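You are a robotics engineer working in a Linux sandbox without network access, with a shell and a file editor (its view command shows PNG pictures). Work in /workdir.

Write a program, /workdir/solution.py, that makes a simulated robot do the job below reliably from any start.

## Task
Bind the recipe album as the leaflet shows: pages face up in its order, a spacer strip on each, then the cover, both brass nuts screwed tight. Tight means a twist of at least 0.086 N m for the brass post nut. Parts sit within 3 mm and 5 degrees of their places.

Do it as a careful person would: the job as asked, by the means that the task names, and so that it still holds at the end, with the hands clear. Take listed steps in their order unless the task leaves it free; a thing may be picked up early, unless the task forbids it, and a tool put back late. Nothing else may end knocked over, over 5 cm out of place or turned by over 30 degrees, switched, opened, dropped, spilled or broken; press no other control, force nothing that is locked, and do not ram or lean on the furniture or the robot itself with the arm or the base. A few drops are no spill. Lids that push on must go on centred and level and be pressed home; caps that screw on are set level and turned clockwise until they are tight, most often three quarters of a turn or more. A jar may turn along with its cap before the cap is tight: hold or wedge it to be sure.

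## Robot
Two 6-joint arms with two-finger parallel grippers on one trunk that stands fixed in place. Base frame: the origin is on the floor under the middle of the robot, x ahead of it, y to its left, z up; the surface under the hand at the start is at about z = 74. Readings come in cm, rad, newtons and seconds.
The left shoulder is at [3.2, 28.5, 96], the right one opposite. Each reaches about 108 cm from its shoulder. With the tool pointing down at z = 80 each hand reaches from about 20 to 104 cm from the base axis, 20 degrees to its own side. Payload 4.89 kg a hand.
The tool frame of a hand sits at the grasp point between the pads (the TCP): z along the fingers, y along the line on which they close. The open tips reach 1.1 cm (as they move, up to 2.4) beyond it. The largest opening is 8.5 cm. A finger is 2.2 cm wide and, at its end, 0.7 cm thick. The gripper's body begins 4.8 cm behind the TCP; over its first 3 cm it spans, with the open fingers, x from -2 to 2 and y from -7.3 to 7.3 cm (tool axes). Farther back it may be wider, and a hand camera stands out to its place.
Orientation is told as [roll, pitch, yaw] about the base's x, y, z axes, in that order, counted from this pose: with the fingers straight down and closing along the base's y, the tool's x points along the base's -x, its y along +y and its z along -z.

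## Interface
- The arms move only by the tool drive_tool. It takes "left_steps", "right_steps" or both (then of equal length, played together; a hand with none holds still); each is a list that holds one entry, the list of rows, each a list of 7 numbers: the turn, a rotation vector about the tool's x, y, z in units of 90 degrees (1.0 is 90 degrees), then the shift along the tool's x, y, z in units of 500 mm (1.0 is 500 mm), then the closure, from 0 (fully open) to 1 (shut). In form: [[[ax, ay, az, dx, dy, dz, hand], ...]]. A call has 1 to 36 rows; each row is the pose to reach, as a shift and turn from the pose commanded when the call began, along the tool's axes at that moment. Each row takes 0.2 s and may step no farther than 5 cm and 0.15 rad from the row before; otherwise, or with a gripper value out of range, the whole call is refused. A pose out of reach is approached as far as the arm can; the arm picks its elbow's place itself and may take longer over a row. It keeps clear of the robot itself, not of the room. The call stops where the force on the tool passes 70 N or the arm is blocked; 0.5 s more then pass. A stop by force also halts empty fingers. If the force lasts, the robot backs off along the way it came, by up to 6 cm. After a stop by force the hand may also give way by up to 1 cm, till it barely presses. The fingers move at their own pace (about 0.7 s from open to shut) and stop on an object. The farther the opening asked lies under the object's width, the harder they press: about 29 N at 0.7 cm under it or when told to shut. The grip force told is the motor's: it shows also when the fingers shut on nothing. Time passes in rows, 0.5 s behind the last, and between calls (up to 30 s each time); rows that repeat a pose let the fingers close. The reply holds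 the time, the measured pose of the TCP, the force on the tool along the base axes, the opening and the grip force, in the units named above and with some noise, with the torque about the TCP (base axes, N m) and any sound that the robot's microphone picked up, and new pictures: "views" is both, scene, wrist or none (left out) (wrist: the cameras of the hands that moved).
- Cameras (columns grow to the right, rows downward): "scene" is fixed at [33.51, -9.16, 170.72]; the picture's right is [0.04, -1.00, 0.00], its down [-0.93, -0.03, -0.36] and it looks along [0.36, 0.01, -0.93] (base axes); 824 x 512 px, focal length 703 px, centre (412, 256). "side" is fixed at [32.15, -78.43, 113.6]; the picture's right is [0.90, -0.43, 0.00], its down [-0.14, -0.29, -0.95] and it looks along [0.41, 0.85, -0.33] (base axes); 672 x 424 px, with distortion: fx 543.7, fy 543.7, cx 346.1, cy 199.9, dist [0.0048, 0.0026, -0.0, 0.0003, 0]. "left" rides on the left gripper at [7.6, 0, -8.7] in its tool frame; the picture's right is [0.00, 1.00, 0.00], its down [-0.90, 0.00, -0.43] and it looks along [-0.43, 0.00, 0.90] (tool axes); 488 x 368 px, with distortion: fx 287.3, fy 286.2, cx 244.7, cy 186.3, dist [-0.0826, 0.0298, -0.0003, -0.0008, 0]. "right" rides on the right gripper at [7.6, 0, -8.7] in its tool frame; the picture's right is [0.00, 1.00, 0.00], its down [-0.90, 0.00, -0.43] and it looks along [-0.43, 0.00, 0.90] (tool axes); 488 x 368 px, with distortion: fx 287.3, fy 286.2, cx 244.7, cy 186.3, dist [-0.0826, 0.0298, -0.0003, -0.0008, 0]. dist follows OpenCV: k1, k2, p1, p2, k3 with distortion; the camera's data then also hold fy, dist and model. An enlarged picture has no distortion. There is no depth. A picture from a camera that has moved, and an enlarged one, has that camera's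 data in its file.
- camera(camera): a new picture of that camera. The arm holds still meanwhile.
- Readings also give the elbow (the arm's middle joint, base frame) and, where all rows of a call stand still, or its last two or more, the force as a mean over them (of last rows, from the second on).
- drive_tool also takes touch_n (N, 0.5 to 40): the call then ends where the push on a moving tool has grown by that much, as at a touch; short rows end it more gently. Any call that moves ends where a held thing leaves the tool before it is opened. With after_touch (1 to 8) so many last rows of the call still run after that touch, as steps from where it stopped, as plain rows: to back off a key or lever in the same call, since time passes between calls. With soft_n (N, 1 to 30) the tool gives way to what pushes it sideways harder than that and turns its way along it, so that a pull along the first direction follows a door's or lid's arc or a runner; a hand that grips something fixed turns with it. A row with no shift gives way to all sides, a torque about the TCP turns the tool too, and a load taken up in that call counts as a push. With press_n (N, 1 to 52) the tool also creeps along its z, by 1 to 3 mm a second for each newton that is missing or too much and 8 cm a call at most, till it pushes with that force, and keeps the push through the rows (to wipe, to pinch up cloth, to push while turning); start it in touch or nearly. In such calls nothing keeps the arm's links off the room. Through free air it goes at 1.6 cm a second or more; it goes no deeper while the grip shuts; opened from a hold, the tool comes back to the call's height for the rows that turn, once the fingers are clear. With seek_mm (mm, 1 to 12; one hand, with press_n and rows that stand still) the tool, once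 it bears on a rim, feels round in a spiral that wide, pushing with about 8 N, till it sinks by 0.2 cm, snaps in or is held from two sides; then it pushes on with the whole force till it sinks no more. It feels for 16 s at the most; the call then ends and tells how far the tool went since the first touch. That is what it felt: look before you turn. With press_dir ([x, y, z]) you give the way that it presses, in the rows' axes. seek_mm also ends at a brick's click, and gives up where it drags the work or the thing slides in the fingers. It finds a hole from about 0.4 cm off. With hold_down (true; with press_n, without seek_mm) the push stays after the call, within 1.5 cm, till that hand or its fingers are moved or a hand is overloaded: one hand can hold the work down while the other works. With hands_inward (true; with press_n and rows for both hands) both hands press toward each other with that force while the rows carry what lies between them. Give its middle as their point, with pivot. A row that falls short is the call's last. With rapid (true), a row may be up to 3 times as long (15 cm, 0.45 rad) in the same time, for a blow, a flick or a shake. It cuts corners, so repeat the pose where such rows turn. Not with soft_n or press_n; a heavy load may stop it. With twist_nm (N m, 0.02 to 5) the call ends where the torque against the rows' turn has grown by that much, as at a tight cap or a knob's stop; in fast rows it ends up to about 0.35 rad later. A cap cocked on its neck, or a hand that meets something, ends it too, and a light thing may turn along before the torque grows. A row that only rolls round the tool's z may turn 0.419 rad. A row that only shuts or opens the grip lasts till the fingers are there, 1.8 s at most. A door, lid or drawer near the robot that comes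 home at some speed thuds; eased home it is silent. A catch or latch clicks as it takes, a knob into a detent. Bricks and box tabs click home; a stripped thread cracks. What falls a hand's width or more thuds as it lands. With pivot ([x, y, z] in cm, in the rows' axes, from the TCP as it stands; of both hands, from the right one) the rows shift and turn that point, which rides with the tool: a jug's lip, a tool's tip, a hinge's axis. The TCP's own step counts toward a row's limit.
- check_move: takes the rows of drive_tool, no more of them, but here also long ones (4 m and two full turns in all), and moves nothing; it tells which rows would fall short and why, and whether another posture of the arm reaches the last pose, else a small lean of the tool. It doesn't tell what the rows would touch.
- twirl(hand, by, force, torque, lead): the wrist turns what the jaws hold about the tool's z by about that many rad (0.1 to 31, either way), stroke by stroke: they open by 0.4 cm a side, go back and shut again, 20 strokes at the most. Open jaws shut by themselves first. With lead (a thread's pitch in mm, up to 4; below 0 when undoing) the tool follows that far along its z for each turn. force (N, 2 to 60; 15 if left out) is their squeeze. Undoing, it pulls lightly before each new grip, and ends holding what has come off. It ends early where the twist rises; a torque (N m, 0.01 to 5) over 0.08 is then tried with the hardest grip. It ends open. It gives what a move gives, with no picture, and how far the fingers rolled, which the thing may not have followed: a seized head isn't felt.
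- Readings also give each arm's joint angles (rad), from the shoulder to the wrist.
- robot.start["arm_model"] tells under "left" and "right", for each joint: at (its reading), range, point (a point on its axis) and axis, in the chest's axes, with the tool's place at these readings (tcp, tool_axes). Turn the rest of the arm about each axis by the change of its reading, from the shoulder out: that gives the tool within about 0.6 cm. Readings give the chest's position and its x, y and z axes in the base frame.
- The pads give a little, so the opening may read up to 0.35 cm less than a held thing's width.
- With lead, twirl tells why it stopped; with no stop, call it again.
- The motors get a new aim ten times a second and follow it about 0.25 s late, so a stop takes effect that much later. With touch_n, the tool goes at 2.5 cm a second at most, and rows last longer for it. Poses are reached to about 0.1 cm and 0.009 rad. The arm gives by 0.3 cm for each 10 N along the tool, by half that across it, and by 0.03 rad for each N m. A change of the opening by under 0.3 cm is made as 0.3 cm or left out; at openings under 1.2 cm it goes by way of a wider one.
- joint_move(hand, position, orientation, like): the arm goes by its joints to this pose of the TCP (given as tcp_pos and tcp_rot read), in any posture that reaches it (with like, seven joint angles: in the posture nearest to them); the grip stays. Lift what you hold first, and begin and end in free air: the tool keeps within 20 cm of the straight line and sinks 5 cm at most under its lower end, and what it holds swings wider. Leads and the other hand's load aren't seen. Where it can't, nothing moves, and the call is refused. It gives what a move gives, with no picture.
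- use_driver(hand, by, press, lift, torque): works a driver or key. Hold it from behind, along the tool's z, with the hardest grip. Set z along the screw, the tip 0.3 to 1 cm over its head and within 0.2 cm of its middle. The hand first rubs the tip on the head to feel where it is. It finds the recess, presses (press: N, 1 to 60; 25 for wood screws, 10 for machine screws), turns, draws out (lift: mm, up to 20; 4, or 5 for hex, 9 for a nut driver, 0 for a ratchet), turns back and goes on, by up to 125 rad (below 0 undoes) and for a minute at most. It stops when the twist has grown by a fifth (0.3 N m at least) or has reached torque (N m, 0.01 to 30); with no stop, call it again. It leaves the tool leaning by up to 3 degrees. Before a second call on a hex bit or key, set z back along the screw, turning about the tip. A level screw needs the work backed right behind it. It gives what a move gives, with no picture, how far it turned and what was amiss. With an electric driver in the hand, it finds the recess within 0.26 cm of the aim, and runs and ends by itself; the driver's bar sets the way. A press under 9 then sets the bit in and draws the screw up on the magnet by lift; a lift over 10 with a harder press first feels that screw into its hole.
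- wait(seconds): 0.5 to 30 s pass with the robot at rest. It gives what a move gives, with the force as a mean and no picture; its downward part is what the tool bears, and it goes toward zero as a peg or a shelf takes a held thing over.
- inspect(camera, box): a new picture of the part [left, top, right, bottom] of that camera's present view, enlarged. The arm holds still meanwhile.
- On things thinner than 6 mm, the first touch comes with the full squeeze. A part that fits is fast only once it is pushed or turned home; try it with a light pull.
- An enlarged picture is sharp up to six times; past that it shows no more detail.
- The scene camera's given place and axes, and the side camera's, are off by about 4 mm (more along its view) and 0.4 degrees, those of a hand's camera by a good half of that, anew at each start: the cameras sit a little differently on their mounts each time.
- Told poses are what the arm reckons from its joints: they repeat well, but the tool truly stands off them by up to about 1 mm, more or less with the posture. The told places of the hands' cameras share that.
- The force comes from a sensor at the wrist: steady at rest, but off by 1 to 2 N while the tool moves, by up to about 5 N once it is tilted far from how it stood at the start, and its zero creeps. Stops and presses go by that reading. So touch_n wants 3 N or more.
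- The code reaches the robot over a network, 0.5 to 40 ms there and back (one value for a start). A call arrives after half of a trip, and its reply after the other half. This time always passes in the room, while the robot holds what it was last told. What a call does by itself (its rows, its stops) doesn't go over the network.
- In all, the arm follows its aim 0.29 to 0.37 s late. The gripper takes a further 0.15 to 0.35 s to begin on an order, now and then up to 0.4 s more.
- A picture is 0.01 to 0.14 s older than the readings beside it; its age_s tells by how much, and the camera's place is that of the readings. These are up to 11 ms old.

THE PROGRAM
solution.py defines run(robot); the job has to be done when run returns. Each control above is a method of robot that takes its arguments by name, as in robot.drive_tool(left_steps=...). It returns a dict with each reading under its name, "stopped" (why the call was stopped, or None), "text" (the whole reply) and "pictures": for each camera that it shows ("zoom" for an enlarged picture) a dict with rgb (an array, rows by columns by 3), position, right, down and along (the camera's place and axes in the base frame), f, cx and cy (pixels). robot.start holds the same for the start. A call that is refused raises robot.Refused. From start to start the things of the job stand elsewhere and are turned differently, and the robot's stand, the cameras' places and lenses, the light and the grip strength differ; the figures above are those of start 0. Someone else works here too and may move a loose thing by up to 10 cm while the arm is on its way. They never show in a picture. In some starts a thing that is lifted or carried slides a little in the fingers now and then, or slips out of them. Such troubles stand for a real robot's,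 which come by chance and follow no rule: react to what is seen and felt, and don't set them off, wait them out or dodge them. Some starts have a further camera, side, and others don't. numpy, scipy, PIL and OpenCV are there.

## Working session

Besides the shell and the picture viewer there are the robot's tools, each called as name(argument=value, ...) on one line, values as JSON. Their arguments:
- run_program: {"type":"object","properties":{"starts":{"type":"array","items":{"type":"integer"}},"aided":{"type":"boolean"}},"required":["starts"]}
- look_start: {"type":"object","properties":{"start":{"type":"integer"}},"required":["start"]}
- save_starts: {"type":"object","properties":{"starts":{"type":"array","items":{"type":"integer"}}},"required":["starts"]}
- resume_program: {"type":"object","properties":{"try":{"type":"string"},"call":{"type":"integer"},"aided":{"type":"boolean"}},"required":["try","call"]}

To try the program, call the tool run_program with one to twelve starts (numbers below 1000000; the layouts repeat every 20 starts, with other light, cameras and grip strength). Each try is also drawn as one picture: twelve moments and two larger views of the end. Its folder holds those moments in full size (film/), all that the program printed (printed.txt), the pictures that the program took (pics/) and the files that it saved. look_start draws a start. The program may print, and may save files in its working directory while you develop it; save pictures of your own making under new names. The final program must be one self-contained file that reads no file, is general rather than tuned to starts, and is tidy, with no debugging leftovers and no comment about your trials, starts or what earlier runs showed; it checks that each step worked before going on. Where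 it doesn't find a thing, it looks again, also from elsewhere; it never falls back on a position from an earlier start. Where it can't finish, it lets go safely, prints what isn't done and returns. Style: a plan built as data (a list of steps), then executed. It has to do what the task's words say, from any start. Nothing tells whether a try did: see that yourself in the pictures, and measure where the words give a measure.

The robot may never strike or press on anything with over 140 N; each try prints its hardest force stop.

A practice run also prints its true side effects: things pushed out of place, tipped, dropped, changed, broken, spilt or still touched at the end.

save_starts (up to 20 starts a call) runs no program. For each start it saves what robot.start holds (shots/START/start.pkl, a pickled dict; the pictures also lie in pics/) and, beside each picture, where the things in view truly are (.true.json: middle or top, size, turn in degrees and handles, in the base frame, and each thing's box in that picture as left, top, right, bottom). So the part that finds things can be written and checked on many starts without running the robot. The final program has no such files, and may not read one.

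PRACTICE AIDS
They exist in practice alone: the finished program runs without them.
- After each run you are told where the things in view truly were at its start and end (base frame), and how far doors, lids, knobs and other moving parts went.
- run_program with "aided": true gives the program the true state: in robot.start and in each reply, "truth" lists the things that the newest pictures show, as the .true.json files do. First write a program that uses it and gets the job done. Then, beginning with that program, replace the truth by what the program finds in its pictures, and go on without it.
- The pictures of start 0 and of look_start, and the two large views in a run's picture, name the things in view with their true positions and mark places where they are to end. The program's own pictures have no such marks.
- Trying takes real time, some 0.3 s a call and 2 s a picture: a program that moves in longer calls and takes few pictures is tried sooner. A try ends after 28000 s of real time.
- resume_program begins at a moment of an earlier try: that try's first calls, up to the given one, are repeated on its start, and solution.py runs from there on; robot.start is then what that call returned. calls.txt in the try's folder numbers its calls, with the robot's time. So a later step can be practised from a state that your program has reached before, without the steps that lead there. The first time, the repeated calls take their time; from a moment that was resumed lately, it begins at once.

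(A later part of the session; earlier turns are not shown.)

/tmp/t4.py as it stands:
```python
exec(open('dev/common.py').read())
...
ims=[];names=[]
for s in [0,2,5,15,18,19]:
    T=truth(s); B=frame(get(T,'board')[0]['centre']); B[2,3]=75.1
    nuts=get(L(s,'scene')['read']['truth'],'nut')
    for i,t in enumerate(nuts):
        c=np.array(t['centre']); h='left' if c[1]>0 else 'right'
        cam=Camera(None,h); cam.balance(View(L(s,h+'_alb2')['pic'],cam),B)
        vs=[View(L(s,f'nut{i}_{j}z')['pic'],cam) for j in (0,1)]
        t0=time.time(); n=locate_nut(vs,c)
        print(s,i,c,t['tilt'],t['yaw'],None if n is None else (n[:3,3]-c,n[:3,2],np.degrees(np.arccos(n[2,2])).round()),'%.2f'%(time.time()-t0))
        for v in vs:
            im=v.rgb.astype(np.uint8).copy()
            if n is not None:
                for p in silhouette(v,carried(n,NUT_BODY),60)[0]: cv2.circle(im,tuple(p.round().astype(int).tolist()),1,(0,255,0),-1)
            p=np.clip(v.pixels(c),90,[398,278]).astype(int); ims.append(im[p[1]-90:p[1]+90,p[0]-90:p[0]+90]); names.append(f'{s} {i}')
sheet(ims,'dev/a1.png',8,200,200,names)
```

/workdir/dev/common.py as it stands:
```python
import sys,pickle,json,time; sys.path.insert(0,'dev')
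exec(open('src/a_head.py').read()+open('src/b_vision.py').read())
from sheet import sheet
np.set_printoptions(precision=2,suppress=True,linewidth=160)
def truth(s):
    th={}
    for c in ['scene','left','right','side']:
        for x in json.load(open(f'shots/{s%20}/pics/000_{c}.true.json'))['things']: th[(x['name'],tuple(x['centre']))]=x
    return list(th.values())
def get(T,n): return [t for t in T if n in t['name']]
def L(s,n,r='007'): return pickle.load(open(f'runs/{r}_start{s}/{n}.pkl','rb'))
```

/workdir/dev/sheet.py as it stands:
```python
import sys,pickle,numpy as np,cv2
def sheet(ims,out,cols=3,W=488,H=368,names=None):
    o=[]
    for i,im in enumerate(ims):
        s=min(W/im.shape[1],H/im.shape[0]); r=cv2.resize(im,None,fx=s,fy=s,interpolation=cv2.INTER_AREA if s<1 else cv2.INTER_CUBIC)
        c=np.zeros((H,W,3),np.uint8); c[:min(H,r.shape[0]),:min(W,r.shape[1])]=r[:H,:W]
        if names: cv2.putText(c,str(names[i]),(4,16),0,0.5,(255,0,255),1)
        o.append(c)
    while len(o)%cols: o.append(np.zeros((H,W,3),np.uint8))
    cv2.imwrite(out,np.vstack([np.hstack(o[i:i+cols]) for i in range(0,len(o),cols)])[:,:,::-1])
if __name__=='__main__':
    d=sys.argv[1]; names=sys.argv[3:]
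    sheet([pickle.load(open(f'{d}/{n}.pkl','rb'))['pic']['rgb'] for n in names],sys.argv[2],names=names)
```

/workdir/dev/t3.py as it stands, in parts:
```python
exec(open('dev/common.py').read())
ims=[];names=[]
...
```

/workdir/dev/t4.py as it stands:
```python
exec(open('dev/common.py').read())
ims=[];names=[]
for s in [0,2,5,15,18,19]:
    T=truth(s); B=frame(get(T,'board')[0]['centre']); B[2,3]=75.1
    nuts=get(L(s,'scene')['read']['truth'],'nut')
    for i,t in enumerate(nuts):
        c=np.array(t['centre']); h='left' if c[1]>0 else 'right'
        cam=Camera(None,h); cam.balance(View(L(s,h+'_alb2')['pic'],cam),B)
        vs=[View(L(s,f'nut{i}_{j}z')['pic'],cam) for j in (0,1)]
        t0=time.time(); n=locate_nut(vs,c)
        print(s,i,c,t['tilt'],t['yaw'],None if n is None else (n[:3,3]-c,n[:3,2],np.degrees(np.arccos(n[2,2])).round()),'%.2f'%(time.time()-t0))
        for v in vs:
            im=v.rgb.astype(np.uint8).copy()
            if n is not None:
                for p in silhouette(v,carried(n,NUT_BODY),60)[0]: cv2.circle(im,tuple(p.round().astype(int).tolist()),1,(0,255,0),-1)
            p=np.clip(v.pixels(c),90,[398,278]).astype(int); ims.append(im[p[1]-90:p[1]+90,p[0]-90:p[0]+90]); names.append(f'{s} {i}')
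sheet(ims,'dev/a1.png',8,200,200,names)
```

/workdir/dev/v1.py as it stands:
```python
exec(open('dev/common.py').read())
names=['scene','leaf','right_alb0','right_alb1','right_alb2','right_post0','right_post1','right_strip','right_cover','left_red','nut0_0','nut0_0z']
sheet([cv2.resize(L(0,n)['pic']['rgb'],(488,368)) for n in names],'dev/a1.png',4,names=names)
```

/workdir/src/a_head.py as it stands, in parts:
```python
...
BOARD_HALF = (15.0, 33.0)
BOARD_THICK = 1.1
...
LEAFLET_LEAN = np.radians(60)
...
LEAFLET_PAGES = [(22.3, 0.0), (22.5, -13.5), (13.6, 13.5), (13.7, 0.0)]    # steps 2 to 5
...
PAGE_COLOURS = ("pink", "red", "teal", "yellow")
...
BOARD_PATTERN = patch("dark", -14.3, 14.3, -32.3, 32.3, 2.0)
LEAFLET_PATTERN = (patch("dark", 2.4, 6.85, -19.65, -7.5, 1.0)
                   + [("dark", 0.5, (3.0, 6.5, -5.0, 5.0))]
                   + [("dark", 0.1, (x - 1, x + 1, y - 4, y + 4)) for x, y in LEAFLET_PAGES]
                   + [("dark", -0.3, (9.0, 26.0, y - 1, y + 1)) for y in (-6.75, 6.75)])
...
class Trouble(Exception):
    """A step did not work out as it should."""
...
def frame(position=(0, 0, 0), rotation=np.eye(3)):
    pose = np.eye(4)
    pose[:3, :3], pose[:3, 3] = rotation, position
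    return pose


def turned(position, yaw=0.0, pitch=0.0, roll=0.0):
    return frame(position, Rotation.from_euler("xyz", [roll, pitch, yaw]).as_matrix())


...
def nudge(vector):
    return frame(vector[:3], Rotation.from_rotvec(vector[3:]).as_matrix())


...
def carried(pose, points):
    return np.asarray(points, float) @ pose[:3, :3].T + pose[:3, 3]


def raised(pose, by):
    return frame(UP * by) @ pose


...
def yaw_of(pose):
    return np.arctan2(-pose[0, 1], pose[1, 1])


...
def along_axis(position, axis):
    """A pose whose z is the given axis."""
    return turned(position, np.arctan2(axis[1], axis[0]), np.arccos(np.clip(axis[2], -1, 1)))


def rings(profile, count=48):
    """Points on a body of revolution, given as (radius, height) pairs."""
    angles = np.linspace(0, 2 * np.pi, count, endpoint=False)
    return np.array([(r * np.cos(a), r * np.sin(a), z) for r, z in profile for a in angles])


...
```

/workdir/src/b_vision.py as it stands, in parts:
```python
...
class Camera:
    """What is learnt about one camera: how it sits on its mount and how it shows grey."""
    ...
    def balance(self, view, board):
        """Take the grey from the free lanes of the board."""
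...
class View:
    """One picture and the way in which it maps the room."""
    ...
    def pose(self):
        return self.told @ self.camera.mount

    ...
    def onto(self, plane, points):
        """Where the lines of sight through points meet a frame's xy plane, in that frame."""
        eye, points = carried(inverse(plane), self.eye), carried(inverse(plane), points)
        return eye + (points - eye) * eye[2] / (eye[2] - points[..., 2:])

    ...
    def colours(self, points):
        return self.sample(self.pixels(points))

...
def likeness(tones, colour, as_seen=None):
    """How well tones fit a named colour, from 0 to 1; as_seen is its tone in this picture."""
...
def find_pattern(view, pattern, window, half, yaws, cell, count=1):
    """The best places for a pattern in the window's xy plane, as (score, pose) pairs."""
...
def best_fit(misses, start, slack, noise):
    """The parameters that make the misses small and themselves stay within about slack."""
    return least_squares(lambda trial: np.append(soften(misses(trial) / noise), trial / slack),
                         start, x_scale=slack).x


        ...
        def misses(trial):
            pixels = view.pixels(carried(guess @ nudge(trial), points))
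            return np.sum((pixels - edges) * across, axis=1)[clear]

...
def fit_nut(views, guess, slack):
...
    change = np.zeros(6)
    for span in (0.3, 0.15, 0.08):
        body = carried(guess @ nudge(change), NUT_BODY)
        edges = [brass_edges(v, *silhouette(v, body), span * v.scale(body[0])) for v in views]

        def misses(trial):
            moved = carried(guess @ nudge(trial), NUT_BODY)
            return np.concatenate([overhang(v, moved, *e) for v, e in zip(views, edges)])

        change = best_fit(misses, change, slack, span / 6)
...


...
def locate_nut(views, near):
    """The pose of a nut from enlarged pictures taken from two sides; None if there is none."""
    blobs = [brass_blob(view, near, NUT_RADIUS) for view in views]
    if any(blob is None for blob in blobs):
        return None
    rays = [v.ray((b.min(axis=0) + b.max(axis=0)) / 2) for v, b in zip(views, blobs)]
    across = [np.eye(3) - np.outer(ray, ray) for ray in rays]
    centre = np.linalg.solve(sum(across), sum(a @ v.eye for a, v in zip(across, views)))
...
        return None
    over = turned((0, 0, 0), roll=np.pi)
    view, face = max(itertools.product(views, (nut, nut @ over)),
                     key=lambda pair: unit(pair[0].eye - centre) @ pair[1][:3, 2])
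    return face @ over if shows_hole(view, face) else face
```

View /workdir/dev/a1.png

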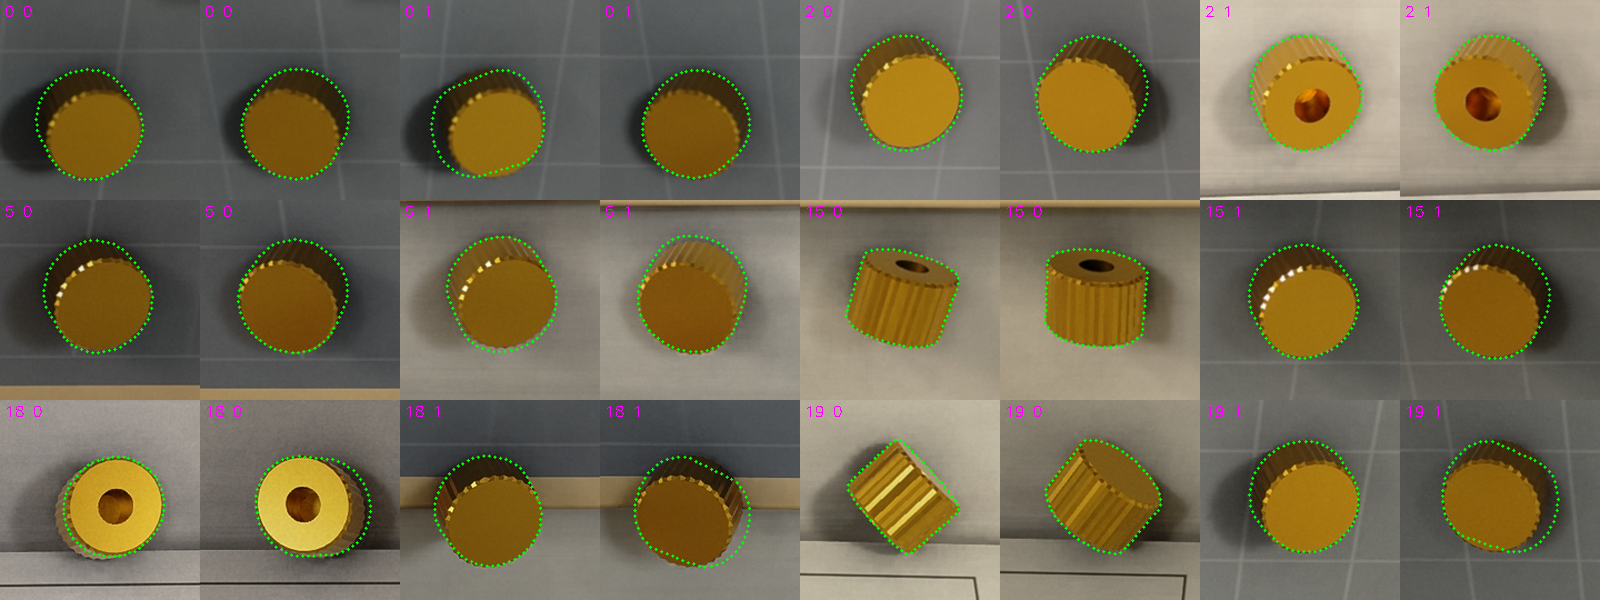

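```bash
cd /workdir && python3 - <<'E'
s=open('src/b_vision.py').read()
s=s.replace('''    """Fit a nut's pose to its silhouettes; None where they don't fit a nut."""''','''    """Fit a nut's pose to its silhouettes: the share of them that fits, and the pose."""''')
s=s.replace('''    if np.sum(np.abs(misses(change)) < 0.05) < 20 * len(views):
        return None
    return guess @ nudge(change)
''','''    return np.exp(-(misses(change) / 0.04) ** 2).sum() / (40 * len(views)), guess @ nudge(change)
''')
a=s.index("    ways = rings([(1, 0)], 24)"); b=s.index("    over = turned((0, 0, 0), roll=np.pi)")
s=s[:a]+'''    axes = [UP, *rings([(0.5, 0.87)], 6), *rings([(1, 0)], 12)[:6]]
    slack = np.array([0.5, 0.5, 0.5, 0.5, 0.5, 0.01])
    share, nut = max((fit_nut(views, along_axis(centre, axis), slack) for axis in axes),
                     key=lambda fit: fit[0])
    if share < 0.45:
        return None
'''+s[b:]
open('src/b_vision.py','w').write(s)
E
sed 's/    if share < 0.45:/    print("   shares",np.sort([fit_nut(views, along_axis(centre, axis), slack)[0] for axis in axes])[::-1])\n&/' src/b_vision.py > /tmp/bv.py; sed "1a exec(open('/tmp/bv.py').read())" dev/t4.py > /tmp/t4.py; python3 /tmp/t4.py
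```

```text
   shares [0.87 0.87 0.87 0.86 0.86 0.62 0.59 0.56 0.55 0.55 0.47 0.46 0.39]
0 0 [ 75.  -14.4  75.6] 0 31.0 (array([ 0.43, -0.15, -0.03]), array([-0.07,  0.01,  1.  ]), np.float64(4.0)) 2.00
   shares [0.87 0.86 0.85 0.85 0.84 0.55 0.55 0.55 0.54 0.53 0.53 0.48 0.46]
0 1 [76.9 -3.2 75.6] 0 61.0 (array([ 0.41, -0.13, -0.01]), array([-0.07,  0.  ,  1.  ]), np.float64(4.0)) 3.64
   shares [0.73 0.71 0.71 0.71 0.71 0.63 0.56 0.54 0.51 0.5  0.48 0.46 0.45]
2 0 [71.3  2.  75.6] 0 -8.0 (array([-0.23, -0.04,  0.32]), array([-0.07,  0.05,  1.  ]), np.float64(5.0)) 3.09
   shares [0.83 0.82 0.81 0.8  0.59 0.58 0.56 0.55 0.53 0.52 0.52 0.48 0.41]
2 1 [80.6  1.7 74.5] 180 -114.0 (array([-0.28, -0.05,  0.37]), array([ 0.04,  0.01, -1.  ]), np.float64(178.0)) 2.11
   shares [0.8  0.79 0.79 0.79 0.79 0.61 0.58 0.56 0.52 0.51 0.5  0.5  0.43]
5 0 [75.5 -6.8 75.6] 0 -91.0 (array([-0.1 , -0.09,  0.06]), array([-0.06,  0.02,  1.  ]), np.float64(4.0)) 2.50
   shares [0.62 0.61 0.61 0.59 0.58 0.58 0.52 0.52 0.46 0.42 0.4  0.37 0.37]
5 1 [79.7  0.  74.5] 0 -130.0 (array([-0.11, -0.07,  0.14]), array([-0.09,  0.05,  0.99]), np.float64(6.0)) 2.33
   shares [0.86 0.82 0.75 0.59 0.54 0.4  0.4  0.39 0.34 0.33 0.32 0.29 0.25]
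15 0 [79.6 13.5 74.8] 90 -99.0 (array([-0.12, -0.02,  0.18]), array([ 0.99, -0.13,  0.02]), np.float64(89.0)) 3.57
   shares [0.88 0.88 0.88 0.88 0.87 0.87 0.58 0.57 0.53 0.53 0.49 0.47 0.46]
15 1 [69.6  2.8 75.6] 0 -6.0 (array([-0.07, -0.03,  0.23]), array([-0.05, -0.  ,  1.  ]), np.float64(3.0)) 2.22
   shares [0.64 0.6  0.6  0.58 0.42 0.4  0.39 0.36 0.34 0.33 0.29 0.29 0.29]
18 0 [90.9 12.9 74.8] 154 -10.0 (array([0.08, 0.21, 0.05]), array([ 0.35,  0.2 , -0.92]), np.float64(156.0)) 10.43
   shares [0.86 0.86 0.86 0.85 0.84 0.84 0.56 0.51 0.51 0.5  0.46 0.44 0.44]
18 1 [87.8 -9.9 75.6] 0 -172.0 (array([ 0.17, -0.2 , -0.  ]), array([-0.07, -0.01,  1.  ]), np.float64(4.0)) 3.51
   shares [0.68 0.58 0.55 0.51 0.46 0.45 0.4  0.39 0.38 0.37 0.33 0.29 0.21]
19 0 [91.8 30.1 74.8] 90 48.0 (array([-0.06,  0.06, -0.06]), array([-0.77,  0.64, -0.  ]), np.float64(90.0)) 2.70
   shares [0.86 0.86 0.85 0.83 0.81 0.56 0.56 0.54 0.53 0.52 0.5  0.45 0.42]
19 1 [81.5  1.9 75.6] 0 150.0 (array([-0.14, -0.01,  0.13]), array([-0.06,  0.01,  1.  ]), np.float64(4.0)) 2.23
```

```bash
cd /workdir && sed -i 's/start, x_scale=slack).x/start, x_scale=slack, max_nfev=20).x/' src/b_vision.py && cat >> src/b_vision.py <<'E'


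def locate_leaflet(view, board):
    """The leaflet's pose: from the middle of its foot, x up its slope, z out of its face."""
    table = raised(board, -BOARD_THICK)
    leaflet = table @ turned((BOARD_HALF[0] + 3, 0, 0), pitch=-LEAFLET_LEAN)
    for half, cell in (((45, 50), 0.4), ((34, 34), 0.2)):
        score, seen = find_pattern(view, LEAFLET_PATTERN, leaflet, half,
                                   np.radians(np.arange(-12, 12.1, 1)) * cell / 0.4, cell)[0]
        left, right = view.onto(table, carried(seen, [(0, 15, 0), (0, -15, 0)]))
        yaw = np.arctan2(right[0] - left[0], left[1] - right[1])
        leaflet = table @ turned((left + right) / 2, yaw, -LEAFLET_LEAN)
    if score < 0.6:
        raise Trouble("the leaflet is not in view")
    return leaflet


def read_order(view, leaflet):
    """The colours of the pages in the order in which the leaflet's steps add them."""
    panel = np.mgrid[-3:3:0.15, -6:6:0.15, 0:1].transpose(1, 2, 3, 0)[:, :, 0]
    tones = [view.tones(view.colours(carried(leaflet, panel + (x, y, 0))))
             for x, y in LEAFLET_PAGES]
    shares = [{c: np.mean(likeness(t, c) > 0.3) for c in PAGE_COLOURS} for t in tones]
    order = max(itertools.permutations(PAGE_COLOURS),
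                key=lambda colours: np.prod([s[c] for s, c in zip(shares, colours)]))
    if min(s[c] for s, c in zip(shares, order)) < 0.03:
        raise Trouble("the leaflet's pages can't be made out")
    return order
E
cat > dev/t5.py <<'E'
exec(open('dev/common.py').read())
src=open('src/b_vision.py').read().replace("    if score < 0.6:","    print('score',score)\n    if score < 0.0:").replace("    order = max(","    print(np.array([[s[c] for c in ('red','yellow','teal','pink')] for s in shares]).round(2).tolist())\n    order = max(")
exec(src)
ims=[]
for s in [0,2,5,15,18,19]:
    T=truth(s); B=frame(get(T,'board')[0]['centre']); B[2,3]=75.1
    cam=Camera(None,'right'); cam.balance(View(L(s,'right_alb2')['pic'],cam),B)
    v=View(L(s,'leaf')['pic'],cam); t0=time.time()
    F=locate_leaflet(v,B); t=get(T,'leaflet')
    print(s,F[:3,3],np.degrees(yaw_of(F)),carried(F,(15,0,0)),[(x['centre'],x['yaw']) for x in t],time.time()-t0)
    try: print(read_order(v,F))
    except Trouble as e: print(e)
    g=np.mgrid[33:-3:-0.1,24:-24:-0.1,0:1].transpose(1,2,3,0)[:,:,0]
    im=v.colours(carried(F,g)).astype(np.uint8).copy(); cv2.rectangle(im,(30,30),(450,330),(0,255,0))
    for x,y in LEAFLET_PAGES: cv2.rectangle(im,(int(240-y*10-60),int(330-x*10-30)),(int(240-y*10+60),int(330-x*10+30)),(0,0,255))
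    ims.append(im)
sheet(ims,'dev/a1.png',3,480,360)
E
python3 dev/t5.py
```

```text
score 1.529712200164795
0 [86.56  1.14 74.  ] 2.0655302352566585 [94.05  1.41 86.99] [] 0.5065455436706543
[[0.13, 0.0, 0.0, 0.0], [0.0, 0.12, 0.0, 0.0], [0.0, 0.0, 0.07, 0.0], [0.0, 0.0, 0.0, 0.12]]
('red', 'yellow', 'teal', 'pink')
score 1.5769670009613037
2 [82.7   4.11 74.  ] 0.7100245539172187 [90.2   4.21 86.99] [] 0.47317981719970703
[[0.05, 0.0, 0.0, 0.0], [0.0, 0.13, 0.0, 0.0], [0.0, 0.0, 0.09, 0.0], [0.0, 0.0, 0.0, 0.13]]
('red', 'yellow', 'teal', 'pink')
score 1.587979793548584
5 [82.41  1.06 74.  ] 0.679539890213022 [89.91  1.15 86.99] [([92.0, 1.0, 87.3], -90.0)] 0.4699838161468506
[[0.14, 0.0, 0.0, 0.0], [0.0, 0.14, 0.0, 0.0], [0.0, 0.0, 0.09, 0.0], [0.0, 0.0, 0.0, 0.12]]
('red', 'yellow', 'teal', 'pink')
score 1.6304008960723877
15 [82.97 -7.56 74.  ] -2.8309245643557954 [90.47 -7.93 86.99] [([91.9, -7.8, 87.3], -92.0)] 0.475933313369751
[[0.15, 0.0, 0.0, 0.0], [0.0, 0.02, 0.0, 0.0], [0.0, 0.0, 0.1, 0.0], [0.0, 0.0, 0.0, 0.13]]
the leaflet's pages can't be made out
score 1.6145238876342773
18 [92.12 -4.98 74.  ] 0.6930119359586872 [99.62 -4.89 86.99] [] 0.4713268280029297
[[0.15, 0.0, 0.0, 0.0], [0.0, 0.13, 0.0, 0.0], [0.0, 0.0, 0.09, 0.0], [0.0, 0.0, 0.0, 0.11]]
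('red', 'yellow', 'teal', 'pink')
score 1.652047038078308
19 [92.97 11.34 74.  ] -2.1157453290138863 [100.47  11.07  86.99] [] 0.4702439308166504
[[0.14, 0.0, 0.0, 0.0], [0.0, 0.12, 0.0, 0.0], [0.0, 0.0, 0.07, 0.0], [0.0, 0.0, 0.0, 0.11]]
('red', 'yellow', 'teal', 'pink')
```

View /workdir/dev/a1.png

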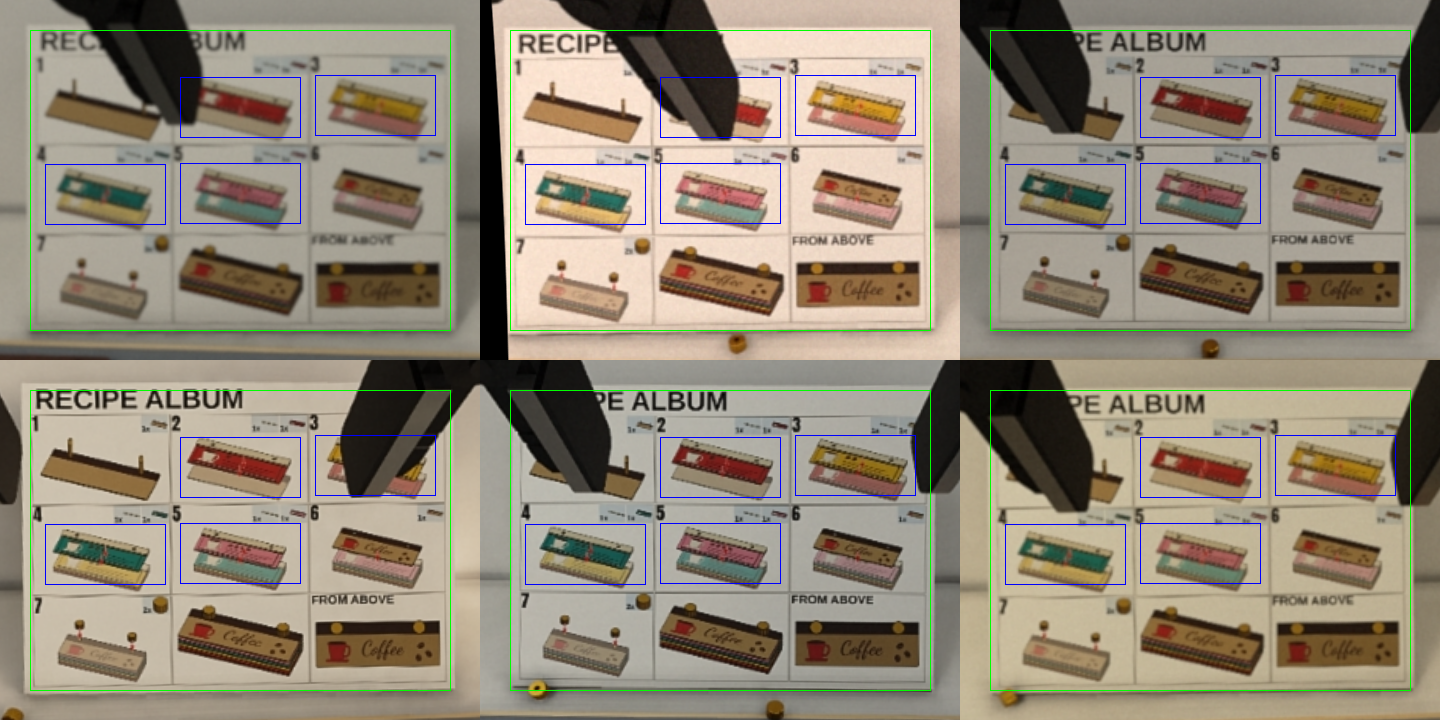

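```bash
cd /workdir && sed -i 's/patch("dark", 2.4, 6.85, -19.65, -7.5, 1.0)/patch("dark", 2.7, 7.15, -19.65, -7.5, 1.0)/; s/(3.0, 6.5, -5.0, 5.0)/(3.3, 6.8, -5.0, 5.0)/; s/^LEAFLET_PAGES = .*/LEAFLET_PAGES = [(22.6, 0.0), (22.8, -13.5), (13.9, 13.5), (14.0, 0.0)]    # steps 2 to 5/' src/a_head.py; cat dev/e4.py; cut -c1-200 runs/005_start1/printed.txt | head -70; python3 -c "
import pickle
s=pickle.load(open('shots/0/start.pkl','rb')); print([ (j['range']) for j in s['arm_model']['left']['joints']] if 'joints' in s['arm_model']['left'] else s['arm_model']['left'])"
```

```text
def run(robot):
    b=Bot(robot); t0=time.time()
    A=np.array([64,6,77.9])
    def truth(n=''):
        rep=robot.camera(camera='side')
        for t in rep['truth']:
            if 'nut' in t['name'] or 'back' in t['name']: print('    T',t['name'],t['centre'],t['yaw'],t['tilt'],t['foot_top_z'])
    h='right'; R=down(np.pi/2)
    b.show(h,'begin')
    for i in range(14):
        b.rows(h,[[0,0,0,0.02/50,0,0,b.grip[h]]]); print('x',b.last[h+'_tcp_pos'],b.last[h+'_tcp_rot'],b.last[h+'_joint angles'])
    for i in range(10):
        b.rows(h,[[0,0,0.002/(np.pi/2),0,0,0,b.grip[h]]]); print('rz',b.last[h+'_tcp_pos'],b.last[h+'_tcp_rot'],b.last[h+'_joint angles'])
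    print('real',time.time()-t0,b.last['clock'])
    c=np.array([71.1,-6.7,75.6])
    zg=75.1+0.25+2.42
    b.move(h,[c[0],c[1],84],R,op=2.8)
    b.move(h,np.array([c[0],c[1],zg]),R)
    b.jaws(h,0.8); b.show(h,'grip')
    b.move(h,[c[0],c[1],zg+5],R,step=2)
    b.move(h,np.array([A[0]+2,A[1]-5,zg+4.8]),R)
    q=b.last[h+'_joint angles'][6]
    print('q',q)
    def roll(by,dz=0,**kw):
        n=int(np.ceil(abs(by)/0.41))
        return b.rows(h,[[0,0,by*i/n/(np.pi/2),0,0,dz*i/n/50,b.grip[h]] for i in range(1,n+1)],**kw)
    roll(-2.9-q); b.show(h,'wound'); print(b.last[h+'_joint angles'])
    b.move(h,[A[0]+2,A[1]-5,zg+3.5],step=0.1,touch_n=4); b.show(h,'down'); print('  bottom at',b.pos(h)[2]-zg+75.1)
    truth()
    print('real',time.time()-t0,b.last['clock'])
    for i in range(9):
        try: rep=roll(5.8,0.08*5.8/6.283,twist_nm=0.07)
        except robot.Refused as e: print(e); return
        b.show(h,'stroke'); print(b.last[h+'_joint angles'])
        if rep['stopped']: break
        b.jaws(h,2.4,1); roll(-5.8); b.jaws(h,0.8,1); b.show(h,'regrip')
        print('real',time.time()-t0,b.last['clock'])
    truth()
    b.upd(robot.wait(seconds=1)); b.show(h,'wait')
    b.jaws(h,2.4,1);b.upd(robot.wait(seconds=1)); b.show(h,'wait open')
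    truth()
    for tq in [0.12,0.12,0.2]:
        rep=b.upd(robot.twirl(hand=h,by=2,force=15,torque=tq,lead=0.8)); b.show(h,'twirl'); print([l for l in rep['text'].split('\n') if not l.startswith(('left','right_','chest'))])
        truth()
    print('real',time.time()-t0,b.last['clock'])
begin right t 222.6 p [49.83, -31.95, 94.87] r [-0.002, 0.0, 1.569] F [-0.5, 0.2, 0.0] T [-0.02, -0.07, 0.0] op 6.29 gf 0.1 stop None
x [49.85, -31.95, 94.89] [0.0, 0.004, 1.569] [-0.075, -0.026, 0.0, 2.114, 2.087, 1.574, -1.644]
x [49.85, -32.02, 94.9] [0.0, 0.002, 1.569] [-0.077, -0.026, 0.0, 2.114, 2.087, 1.573, -1.646]
x [49.85, -32.02, 94.91] [0.0, 0.002, 1.569] [-0.077, -0.026, 0.0, 2.114, 2.087, 1.573, -1.646]
x [49.85, -32.02, 94.9] [0.0, 0.002, 1.569] [-0.077, -0.026, 0.0, 2.114, 2.087, 1.573, -1.646]
x [49.86, -32.02, 94.9] [0.0, 0.002, 1.569] [-0.077, -0.026, 0.0, 2.114, 2.087, 1.573, -1.646]
x [49.85, -32.02, 94.9] [0.0, 0.002, 1.569] [-0.077, -0.026, 0.0, 2.114, 2.087, 1.573, -1.646]
x [49.87, -32.12, 94.91] [0.0, 0.002, 1.569] [-0.08, -0.026, 0.0, 2.114, 2.087, 1.573, -1.649]
x [49.87, -32.12, 94.91] [0.0, 0.002, 1.569] [-0.08, -0.026, 0.0, 2.114, 2.087, 1.573, -1.649]
x [49.87, -32.12, 94.91] [0.0, 0.002, 1.569] [-0.08, -0.026, 0.0, 2.114, 2.087, 1.573, -1.649]
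x [49.87, -32.12, 94.91] [0.0, 0.002, 1.569] [-0.08, -0.026, 0.0, 2.114, 2.087, 1.573, -1.649]
x [49.87, -32.12, 94.91] [0.0, 0.002, 1.569] [-0.08, -0.026, 0.0, 2.114, 2.087, 1.573, -1.649]
x [49.88, -32.23, 94.91] [0.0, 0.002, 1.569] [-0.082, -0.026, 0.0, 2.114, 2.087, 1.573, -1.651]
x [49.88, -32.23, 94.91] [0.0, 0.002, 1.569] [-0.082, -0.026, 0.0, 2.114, 2.087, 1.573, -1.651]
x [49.88, -32.23, 94.91] [0.0, 0.002, 1.569] [-0.082, -0.026, 0.0, 2.114, 2.087, 1.573, -1.651]
rz [49.88, -32.23, 94.91] [0.0, 0.002, 1.569] [-0.082, -0.026, 0.0, 2.114, 2.087, 1.573, -1.651]
rz [49.88, -32.23, 94.91] [0.0, 0.002, 1.569] [-0.082, -0.026, 0.0, 2.114, 2.087, 1.573, -1.651]
rz [49.89, -32.23, 94.91] [0.0, 0.002, 1.56] [-0.082, -0.026, 0.0, 2.114, 2.087, 1.573, -1.642]
rz [49.89, -32.23, 94.91] [0.0, 0.002, 1.56] [-0.082, -0.026, 0.0, 2.114, 2.087, 1.573, -1.642]
rz [49.88, -32.23, 94.91] [0.0, 0.002, 1.56] [-0.082, -0.026, 0.0, 2.114, 2.087, 1.573, -1.642]
rz [49.89, -32.23, 94.91] [0.0, 0.002, 1.56] [-0.082, -0.026, 0.0, 2.114, 2.087, 1.573, -1.642]
rz [49.89, -32.23, 94.91] [0.0, 0.002, 1.551] [-0.082, -0.026, 0.0, 2.114, 2.087, 1.573, -1.634]
rz [49.89, -32.23, 94.91] [0.0, 0.002, 1.551] [-0.082, -0.026, 0.0, 2.114, 2.087, 1.573, -1.634]
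rz [49.89, -32.23, 94.91] [0.0, 0.002, 1.551] [-0.082, -0.026, 0.0, 2.114, 2.087, 1.573, -1.634]
rz [49.89, -32.23, 94.91] [0.0, 0.002, 1.551] [-0.082, -0.026, 0.0, 2.114, 2.087, 1.573, -1.634]
real 13.053943634033203 241.6
grip right t 248.1 p [71.11, -6.67, 77.71] r [-0.002, 0.005, 1.567] F [0.0, 0.1, 0.4] T [-0.01, 0.0, 0.0] op 1.56 gf 25.5 stop None
q -1.129
wound right t 252.3 p [65.93, 1.11, 82.61] r [0.002, -0.003, -2.939] F [-0.1, 0.0, -0.1] T [0.02, -0.01, 0.01] op 1.56 gf 26.1 stop None
[0.442, 0.754, 0.0, 1.356, 2.107, 1.571, -2.902]
down right t 255.1 p [66.01, 1.01, 81.85] r [0.002, -0.003, -2.941] F [-0.4, 0.2, 1.0] T [0.01, -0.09, 0.04] op 1.56 gf 25.5 stop stopped in row 12 (right hand): the force on the tool changed by as mu
  bottom at 79.17999999999999
    T brass post nut [66.0, 1.0, 79.8] 26.0 0 [79.2, 80.4]
    T brass post nut [63.8, -5.1, 75.6] 149.0 0 [75.1, 76.2]
    T album back cover [64.0, 6.0, 78.0] -90.0 0 [76.3, 79.6]
real 41.65796518325806 255.1
stroke right t 258.8 p [66.01, 0.98, 81.78] r [0.002, 0.0, -2.458] F [-0.5, 0.0, -0.2] T [0.01, -0.07, 0.03] op 1.56 gf 26.1 stop None
[0.44, 0.763, 0.0, 1.367, 2.129, 1.573, 2.897]
regrip right t 264.8 p [66.07, 1.05, 81.76] r [-0.003, -0.003, -2.939] F [-0.3, 0.2, 0.1] T [-0.01, -0.04, 0.01] op 1.56 gf 25.7 stop None
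real 78.77619886398315 264.8
stroke right t 269.2 p [66.06, 1.0, 81.69] r [-0.001, -0.002, -2.461] F [-0.3, 0.1, 0.3] T [-0.06, -0.08, 0.0] op 1.56 gf 25.7 stop None
[0.438, 0.764, 0.0, 1.363, 2.126, 1.569, 2.899]
regrip right t 275.4 p [66.07, 1.03, 81.73] r [0.002, -0.002, -2.937] F [-0.3, 0.5, 0.0] T [-0.05, -0.04, 0.0] op 1.56 gf 26.3 stop None
real 118.15063667297363 275.4
stroke right t 281.0 p [66.07, 1.01, 81.66] r [0.002, -0.002, -2.456] F [-0.4, 0.1, 0.0] T [-0.05, -0.08, -0.03] op 1.56 gf 25.8 stop None
[0.44, 0.766, 0.0, 1.363, 2.128, 1.574, 2.896]
regrip right t 287.1 p [66.07, 1.03, 81.65] r [0.002, -0.002, -2.939] F [-0.4, 0.6, -0.2] T [-0.06, -0.06, 0.01] op 1.56 gf 26.2 stop None
real 168.3002963066101 287.1
stroke right t 291.1 p [66.07, 1.0, 81.58] r [0.0, -0.003, -2.458] F [-0.7, 0.2, 0.1] T [-0.07, -0.12, -0.02] op 1.56 gf 25.4 stop None
[0.438, 0.766, 0.0, 1.363, 2.128, 1.571, 2.896]
regrip right t 297.5 p [66.07, 1.02, 81.61] r [0.002, -0.003, -2.941] F [-0.1, 0.3, 0.2] T [-0.02, -0.03, 0.0] op 1.56 gf 25.1 stop None
real 207.3807647228241 297.5
stroke right t 300.2 p [66.0, 1.01, 81.56] r [0.0, -0.003, 1.307] F [-0.4, 0.3, 0.3] T [-0.03, -0.03, -0.06] op 1.56 gf 25.4 stop stopped in row 7 (right hand): the torque grew by the amount asked; th
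[0.438, 0.763, 0.0, 1.372, 2.136, 1.567, -0.869]
    T brass post nut [66.1, 1.0, 79.5] 30.0 0 [78.9, 80.0]
    T brass post nut [63.8, -5.1, 75.6] 149.0 0 [75.1, 76.2]
    T album back cover [64.0, 6.0, 77.9] -89.0 0 [76.3, 79.6]
wait right t 301.7 p [66.0, 1.01, 81.56] r [0.0, -0.003, 1.309] F [-0.7, 0.4, 0.3] T [-0.06, -0.08, -0.02] op 1.56 gf 25.9 stop None
wait open right t 305.0 p [66.0, 1.01, 81.56] r [0.0, -0.003, 1.309] F [-0.6, 0.3, 0.2] T [-0.02, -0.06, 0.0] op 2.4 gf 0.0 stop None
    T brass post nut [66.1, 1.0, 79.5] 30.0 0 [78.9, 80.0]
    T brass post nut [63.8, -5.1, 75.6] 149.0 0 [75.1, 76.2]
    T album back cover [64.0, 6.0, 77.9] -89.0 0 [76.3, 79.6]
twirl right t 317.1 p [65.99, 1.02, 81.57] r [0.0, -0.004, 1.15] F [-0.6, 0.3, 0.2] T [-0.04, -0.1, -0.01] op 2.47 gf 0.1 stop the twist at the wrist rose to the torque asked for
['clock: 317.1', 'fingers rolled: 0.017', 'strokes: 2', 'stopped: the twist at the wrist rose to the torque asked for']
    T brass post nut [66.1, 1.0, 79.5] 21.0 0 [78.9, 80.0]
    T brass post nut [63.8, -5.1, 75.6] 149.0 0 [75.1, 76.2]
    T album back cover [64.0, 6.0, 77.9] -89.0 0 [76.3, 79.6]
twirl right t 329.1 p [65.98, 1.01, 81.57] r [0.0, -0.004, 1.059] F [-0.8, 0.2, 0.5] T [-0.01, -0.1, 0.01] op 2.47 gf 0.0 stop the twist at the wrist rose to the torque asked for
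['clock: 329.1', 'fingers rolled: 0.017', 'strokes: 2', 'stopped: the twist at the wrist rose to the torque asked for']
    T brass post nut [66.1, 1.0, 79.5] 16.0 0 [78.9, 80.0]
{'at': [0.20473, 0.06109, 0.0, 1.74603, 1.80589, 1.57062, 0.20543], 'range': [[-2.96706, 2.96706], [-1.65806, 1.95477], [0.0, 0.0], [0.03491, 2.86234], [-1.15192, 4.76475], [-2.96706, 2.96706], [-3.05433, 3.05433]], 'point': [[6.0, 42.0, 0.0], [3.19, 28.49, 0.0], [3.19, 28.49, 0.0], [8.4, 40.79, 42.42], [45.71, 33.04, 33.25], [43.13, 20.6, 33.25], [52.91, 18.57, 23.24]], 'axis': [[0.0, 0.0, -1.0], [0.2033, 0.9791, 0.0], [0.0, 0.0, 0.0], [0.2033, 0.9791, 0.0], [-0.2033, -0.9791, 0.0], [0.9791, -0.2033, -0.001], [0.001, -0.0001, 1.0]], 'slides': [False, False, False, False, False, False, False], 'tcp': [52.9, 18.57, 9.03], 'tool_axes': [[-1.0, -0.0007, 0.001], [-0.0007, 1.0, 0.0001], [-0.001, 0.0001, -1.0]]}
```

```bash
cd /workdir && cat dev/e5.py; cut -c1-220 runs/006_start1/printed.txt | head -60
```

```text
def run(robot):
    b=Bot(robot); t0=time.time()
    A=np.array([64,6,77.9])
    def truth(n=''):
        rep=robot.camera(camera='side')
        for t in rep['truth']:
            if 'nut' in t['name'] or 'cover' in t['name']: print('    T',t['name'],t['centre'],t['yaw'],t['tilt'],t['foot_top_z'])
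        return rep['pictures']['side']
    h='right'; R=down(np.pi/2)
    sp=truth()
    def side(n): b.zoom('side',boxat(sp,[66,2,78.5],40),n)
    side('z0')
    c=np.array([71.1,-6.7,75.6])
    zg=75.1+0.25+2.42
    b.move(h,[c[0],c[1],84],R,op=2.8)
    b.move(h,np.array([c[0],c[1],zg]),R)
    b.jaws(h,0.8); b.show(h,'grip')
    b.move(h,[c[0],c[1],zg+5],R,step=2)
    b.move(h,np.array([A[0]+2,A[1]-5,zg+4.8]),R)
    q=b.last[h+'_joint angles'][6]
    def roll(by,dz=0,**kw):
        n=int(np.ceil(abs(by)/0.41))
        return b.rows(h,[[0,0,by*i/n/(np.pi/2),0,0,dz*i/n/50,b.grip[h]] for i in range(1,n+1)],**kw)
    roll(-2.9-q); b.show(h,'wound'); print(b.last[h+'_joint angles'])
    b.move(h,[A[0]+2,A[1]-5,zg+3.5],step=0.1,touch_n=4); b.show(h,'down'); print('  bottom at',b.pos(h)[2]-zg+75.1)
    truth(); side('z1')
    for i in range(9):
        rep=roll(5.8,0.08*5.8/6.283,twist_nm=0.07)
        b.show(h,'stroke'); print(b.last[h+'_joint angles'])
        truth(); side(f'z{i+2}')
        if rep['stopped']: break
        b.jaws(h,2.4,1); roll(-5.8); b.jaws(h,0.8,1)
    print('real',time.time()-t0,b.last['clock'])
    for i in range(12):
        b.rows(h,[[0,0,0.06/(np.pi/2),0,0,0,b.grip[h]]]*3); b.show(h,'inch')
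    truth(); side('zend')
    T album title cover [64.1, 6.0, 78.7] -90.0 1 [78.5, 79.0]
    T brass post nut [71.1, -6.7, 75.6] -76.0 0 [75.1, 76.2]
    T brass post nut [63.8, -5.1, 75.6] 149.0 0 [75.1, 76.2]
    T album back cover [64.0, 6.0, 77.9] -90.0 0 [76.3, 79.6]
grip right t 227.7 p [71.08, -6.72, 77.79] r [0.0, 0.0, 1.569] F [-0.2, 0.1, 0.1] T [0.01, -0.02, 0.02] op 1.56 gf 25.4 stop None
wound right t 231.7 p [65.97, 0.99, 82.55] r [-0.005, -0.003, -2.952] F [0.0, -0.3, 0.3] T [0.06, 0.0, 0.01] op 1.56 gf 25.5 stop None
[0.438, 0.752, 0.0, 1.361, 2.11, 1.566, -2.894]
down right t 234.2 p [65.99, 1.01, 81.93] r [-0.002, -0.005, -2.951] F [-0.4, 0.2, 0.6] T [-0.04, -0.09, 0.02] op 1.56 gf 25.7 stop stopped in row 10 (right hand): the force on the tool changed by as much as was asked; t
  bottom at 79.26
    T album title cover [64.0, 5.9, 78.7] -91.0 2 [78.5, 79.0]
    T brass post nut [66.0, 0.9, 79.8] 25.0 0 [79.2, 80.4]
    T brass post nut [63.8, -5.1, 75.6] 149.0 0 [75.1, 76.2]
    T album back cover [64.0, 6.0, 77.9] -90.0 0 [76.3, 79.6]
stroke right t 237.8 p [66.01, 1.0, 81.87] r [0.0, 0.002, -2.463] F [-0.6, 0.0, 0.4] T [-0.06, -0.11, 0.0] op 1.56 gf 25.9 stop None
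[0.44, 0.761, 0.0, 1.368, 2.131, 1.569, 2.902]
    T album title cover [64.0, 5.9, 78.7] -91.0 2 [78.5, 79.0]
    T brass post nut [66.0, 0.9, 79.7] 53.0 0 [79.2, 80.3]
    T brass post nut [63.8, -5.1, 75.6] 149.0 0 [75.1, 76.2]
    T album back cover [64.0, 5.9, 77.9] -90.0 0 [76.3, 79.6]
stroke right t 247.8 p [65.99, 0.99, 81.76] r [-0.002, 0.002, -2.468] F [0.1, 0.6, 0.1] T [-0.07, -0.08, 0.01] op 1.56 gf 25.6 stop None
[0.438, 0.761, 0.0, 1.37, 2.133, 1.569, 2.906]
    T album title cover [64.0, 5.9, 78.7] -91.0 2 [78.5, 79.0]
    T brass post nut [63.8, -5.1, 75.6] 149.0 0 [75.1, 76.2]
    T album back cover [64.0, 5.9, 77.9] -90.0 0 [76.3, 79.6]
stroke right t 259.2 p [66.03, 0.99, 81.73] r [0.0, 0.0, -2.464] F [-0.6, 0.0, 0.3] T [-0.02, -0.09, -0.01] op 1.56 gf 26.3 stop None
[0.44, 0.763, 0.0, 1.367, 2.129, 1.571, 2.902]
    T album title cover [64.0, 5.9, 78.7] -91.0 2 [78.5, 79.0]
    T brass post nut [63.8, -5.1, 75.6] 149.0 0 [75.1, 76.2]
    T album back cover [64.1, 5.9, 77.9] -90.0 0 [76.3, 79.6]
stroke right t 270.0 p [65.94, 0.97, 81.62] r [0.002, 0.0, -2.47] F [-0.2, 0.1, 0.3] T [0.0, 0.0, -0.02] op 1.56 gf 25.7 stop None
[0.44, 0.763, 0.0, 1.372, 2.135, 1.573, 2.909]
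    T album title cover [64.0, 5.9, 78.7] -91.0 2 [78.5, 79.0]
    T brass post nut [63.8, -5.1, 75.6] 149.0 0 [75.1, 76.2]
    T album back cover [64.1, 5.9, 77.9] -90.0 0 [76.3, 79.6]
stroke right t 278.7 p [65.97, 1.0, 81.65] r [0.0, -0.002, 1.316] F [-0.5, 0.6, 0.2] T [0.0, -0.03, -0.06] op 1.56 gf 25.8 stop stopped in row 7 (right hand): the torque grew by the amount asked; the commanded pose is no
[0.44, 0.763, 0.0, 1.37, 2.135, 1.569, -0.878]
    T album title cover [64.0, 5.9, 78.8] -90.0 0 [78.7, 78.9]
    T brass post nut [63.8, -5.1, 75.6] 149.0 0 [75.1, 76.2]
    T album back cover [64.0, 5.9, 77.9] -89.0 0 [76.3, 79.6]
real 205.68000864982605 278.7
inch right t 279.9 p [65.95, 1.0, 81.65] r [0.0, -0.002, 1.257] F [-1.1, 0.5, 0.0] T [-0.06, -0.09, 0.06] op 1.51 gf 25.1 stop None
inch right t 281.1 p [65.93, 1.03, 81.65] r [0.0, -0.002, 1.197] F [-0.9, 0.6, -0.1] T [-0.08, -0.04, 0.11] op 1.56 gf 25.4 stop None
inch right t 282.3 p [65.98, 1.04, 81.65] r [0.0, -0.002, 1.14] F [-0.9, 0.1, 0.3] T [-0.02, -0.09, 0.1] op 1.56 gf 25.0 stop None
inch right t 283.5 p [65.94, 1.04, 81.65] r [0.0, -0.002, 1.079] F [-1.7, 0.9, 0.3] T [-0.07, -0.1, 0.11] op 1.56 gf 25.8 stop None
inch right t 284.7 p [65.91, 1.05, 81.65] r [0.002, 0.0, 1.017] F [-1.7, 0.7, 0.2] T [-0.09, -0.07, 0.13] op 1.56 gf 25.7 stop None
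inch right t 285.9 p [66.0, 1.0, 81.64] r [0.002, -0.002, 0.962] F [-1.3, 0.4, 0.4] T [-0.07, -0.08, 0.12] op 1.56 gf 25.8 stop None
inch right t 287.1 p [65.96, 1.01, 81.64] r [0.003, 0.0, 0.899] F [-1.2, 0.3, 0.3] T [0.0, -0.03, 0.12] op 1.61 gf 25.3 stop None
inch right t 288.3 p [65.92, 1.02, 81.63] r [0.004, 0.0, 0.838] F [-0.9, 0.6, 0.2] T [-0.06, -0.09, 0.1] op 1.61 gf 26.5 stop None
inch right t 289.5 p [65.93, 1.02, 81.63] r [0.002, 0.0, 0.78] F [-0.3, 0.2, 0.3] T [-0.04, -0.06, 0.08] op 1.61 gf 26.5 stop None
inch right t 290.7 p [65.93, 1.01, 81.63] r [0.002, 0.0, 0.714] F [-0.5, 0.3, 0.2] T [-0.06, -0.11, 0.06] op 1.61 gf 26.7 stop None
inch right t 291.9 p [65.94, 1.01, 81.63] r [0.002, 0.0, 0.654] F [-0.3, 0.3, 0.0] T [-0.06, -0.05, 0.05] op 1.61 gf 26.1 stop None
inch right t 293.1 p [65.94, 1.01, 81.63] r [0.002, 0.0, 0.595] F [-0.3, 0.0, 0.0] T [-0.04, -0.08, 0.02] op 1.56 gf 25.6 stop None
    T album title cover [64.0, 5.9, 78.8] -92.0 0 [78.7, 78.9]
    T brass post nut [65.9, 0.9, 79.5] 15.0 0 [78.9, 80.0]
    T brass post nut [63.8, -5.1, 75.6] 149.0 0 [75.1, 76.2]
    T album back cover [64.0, 5.9, 77.9] -91.0 0 [76.3, 79.6]
```

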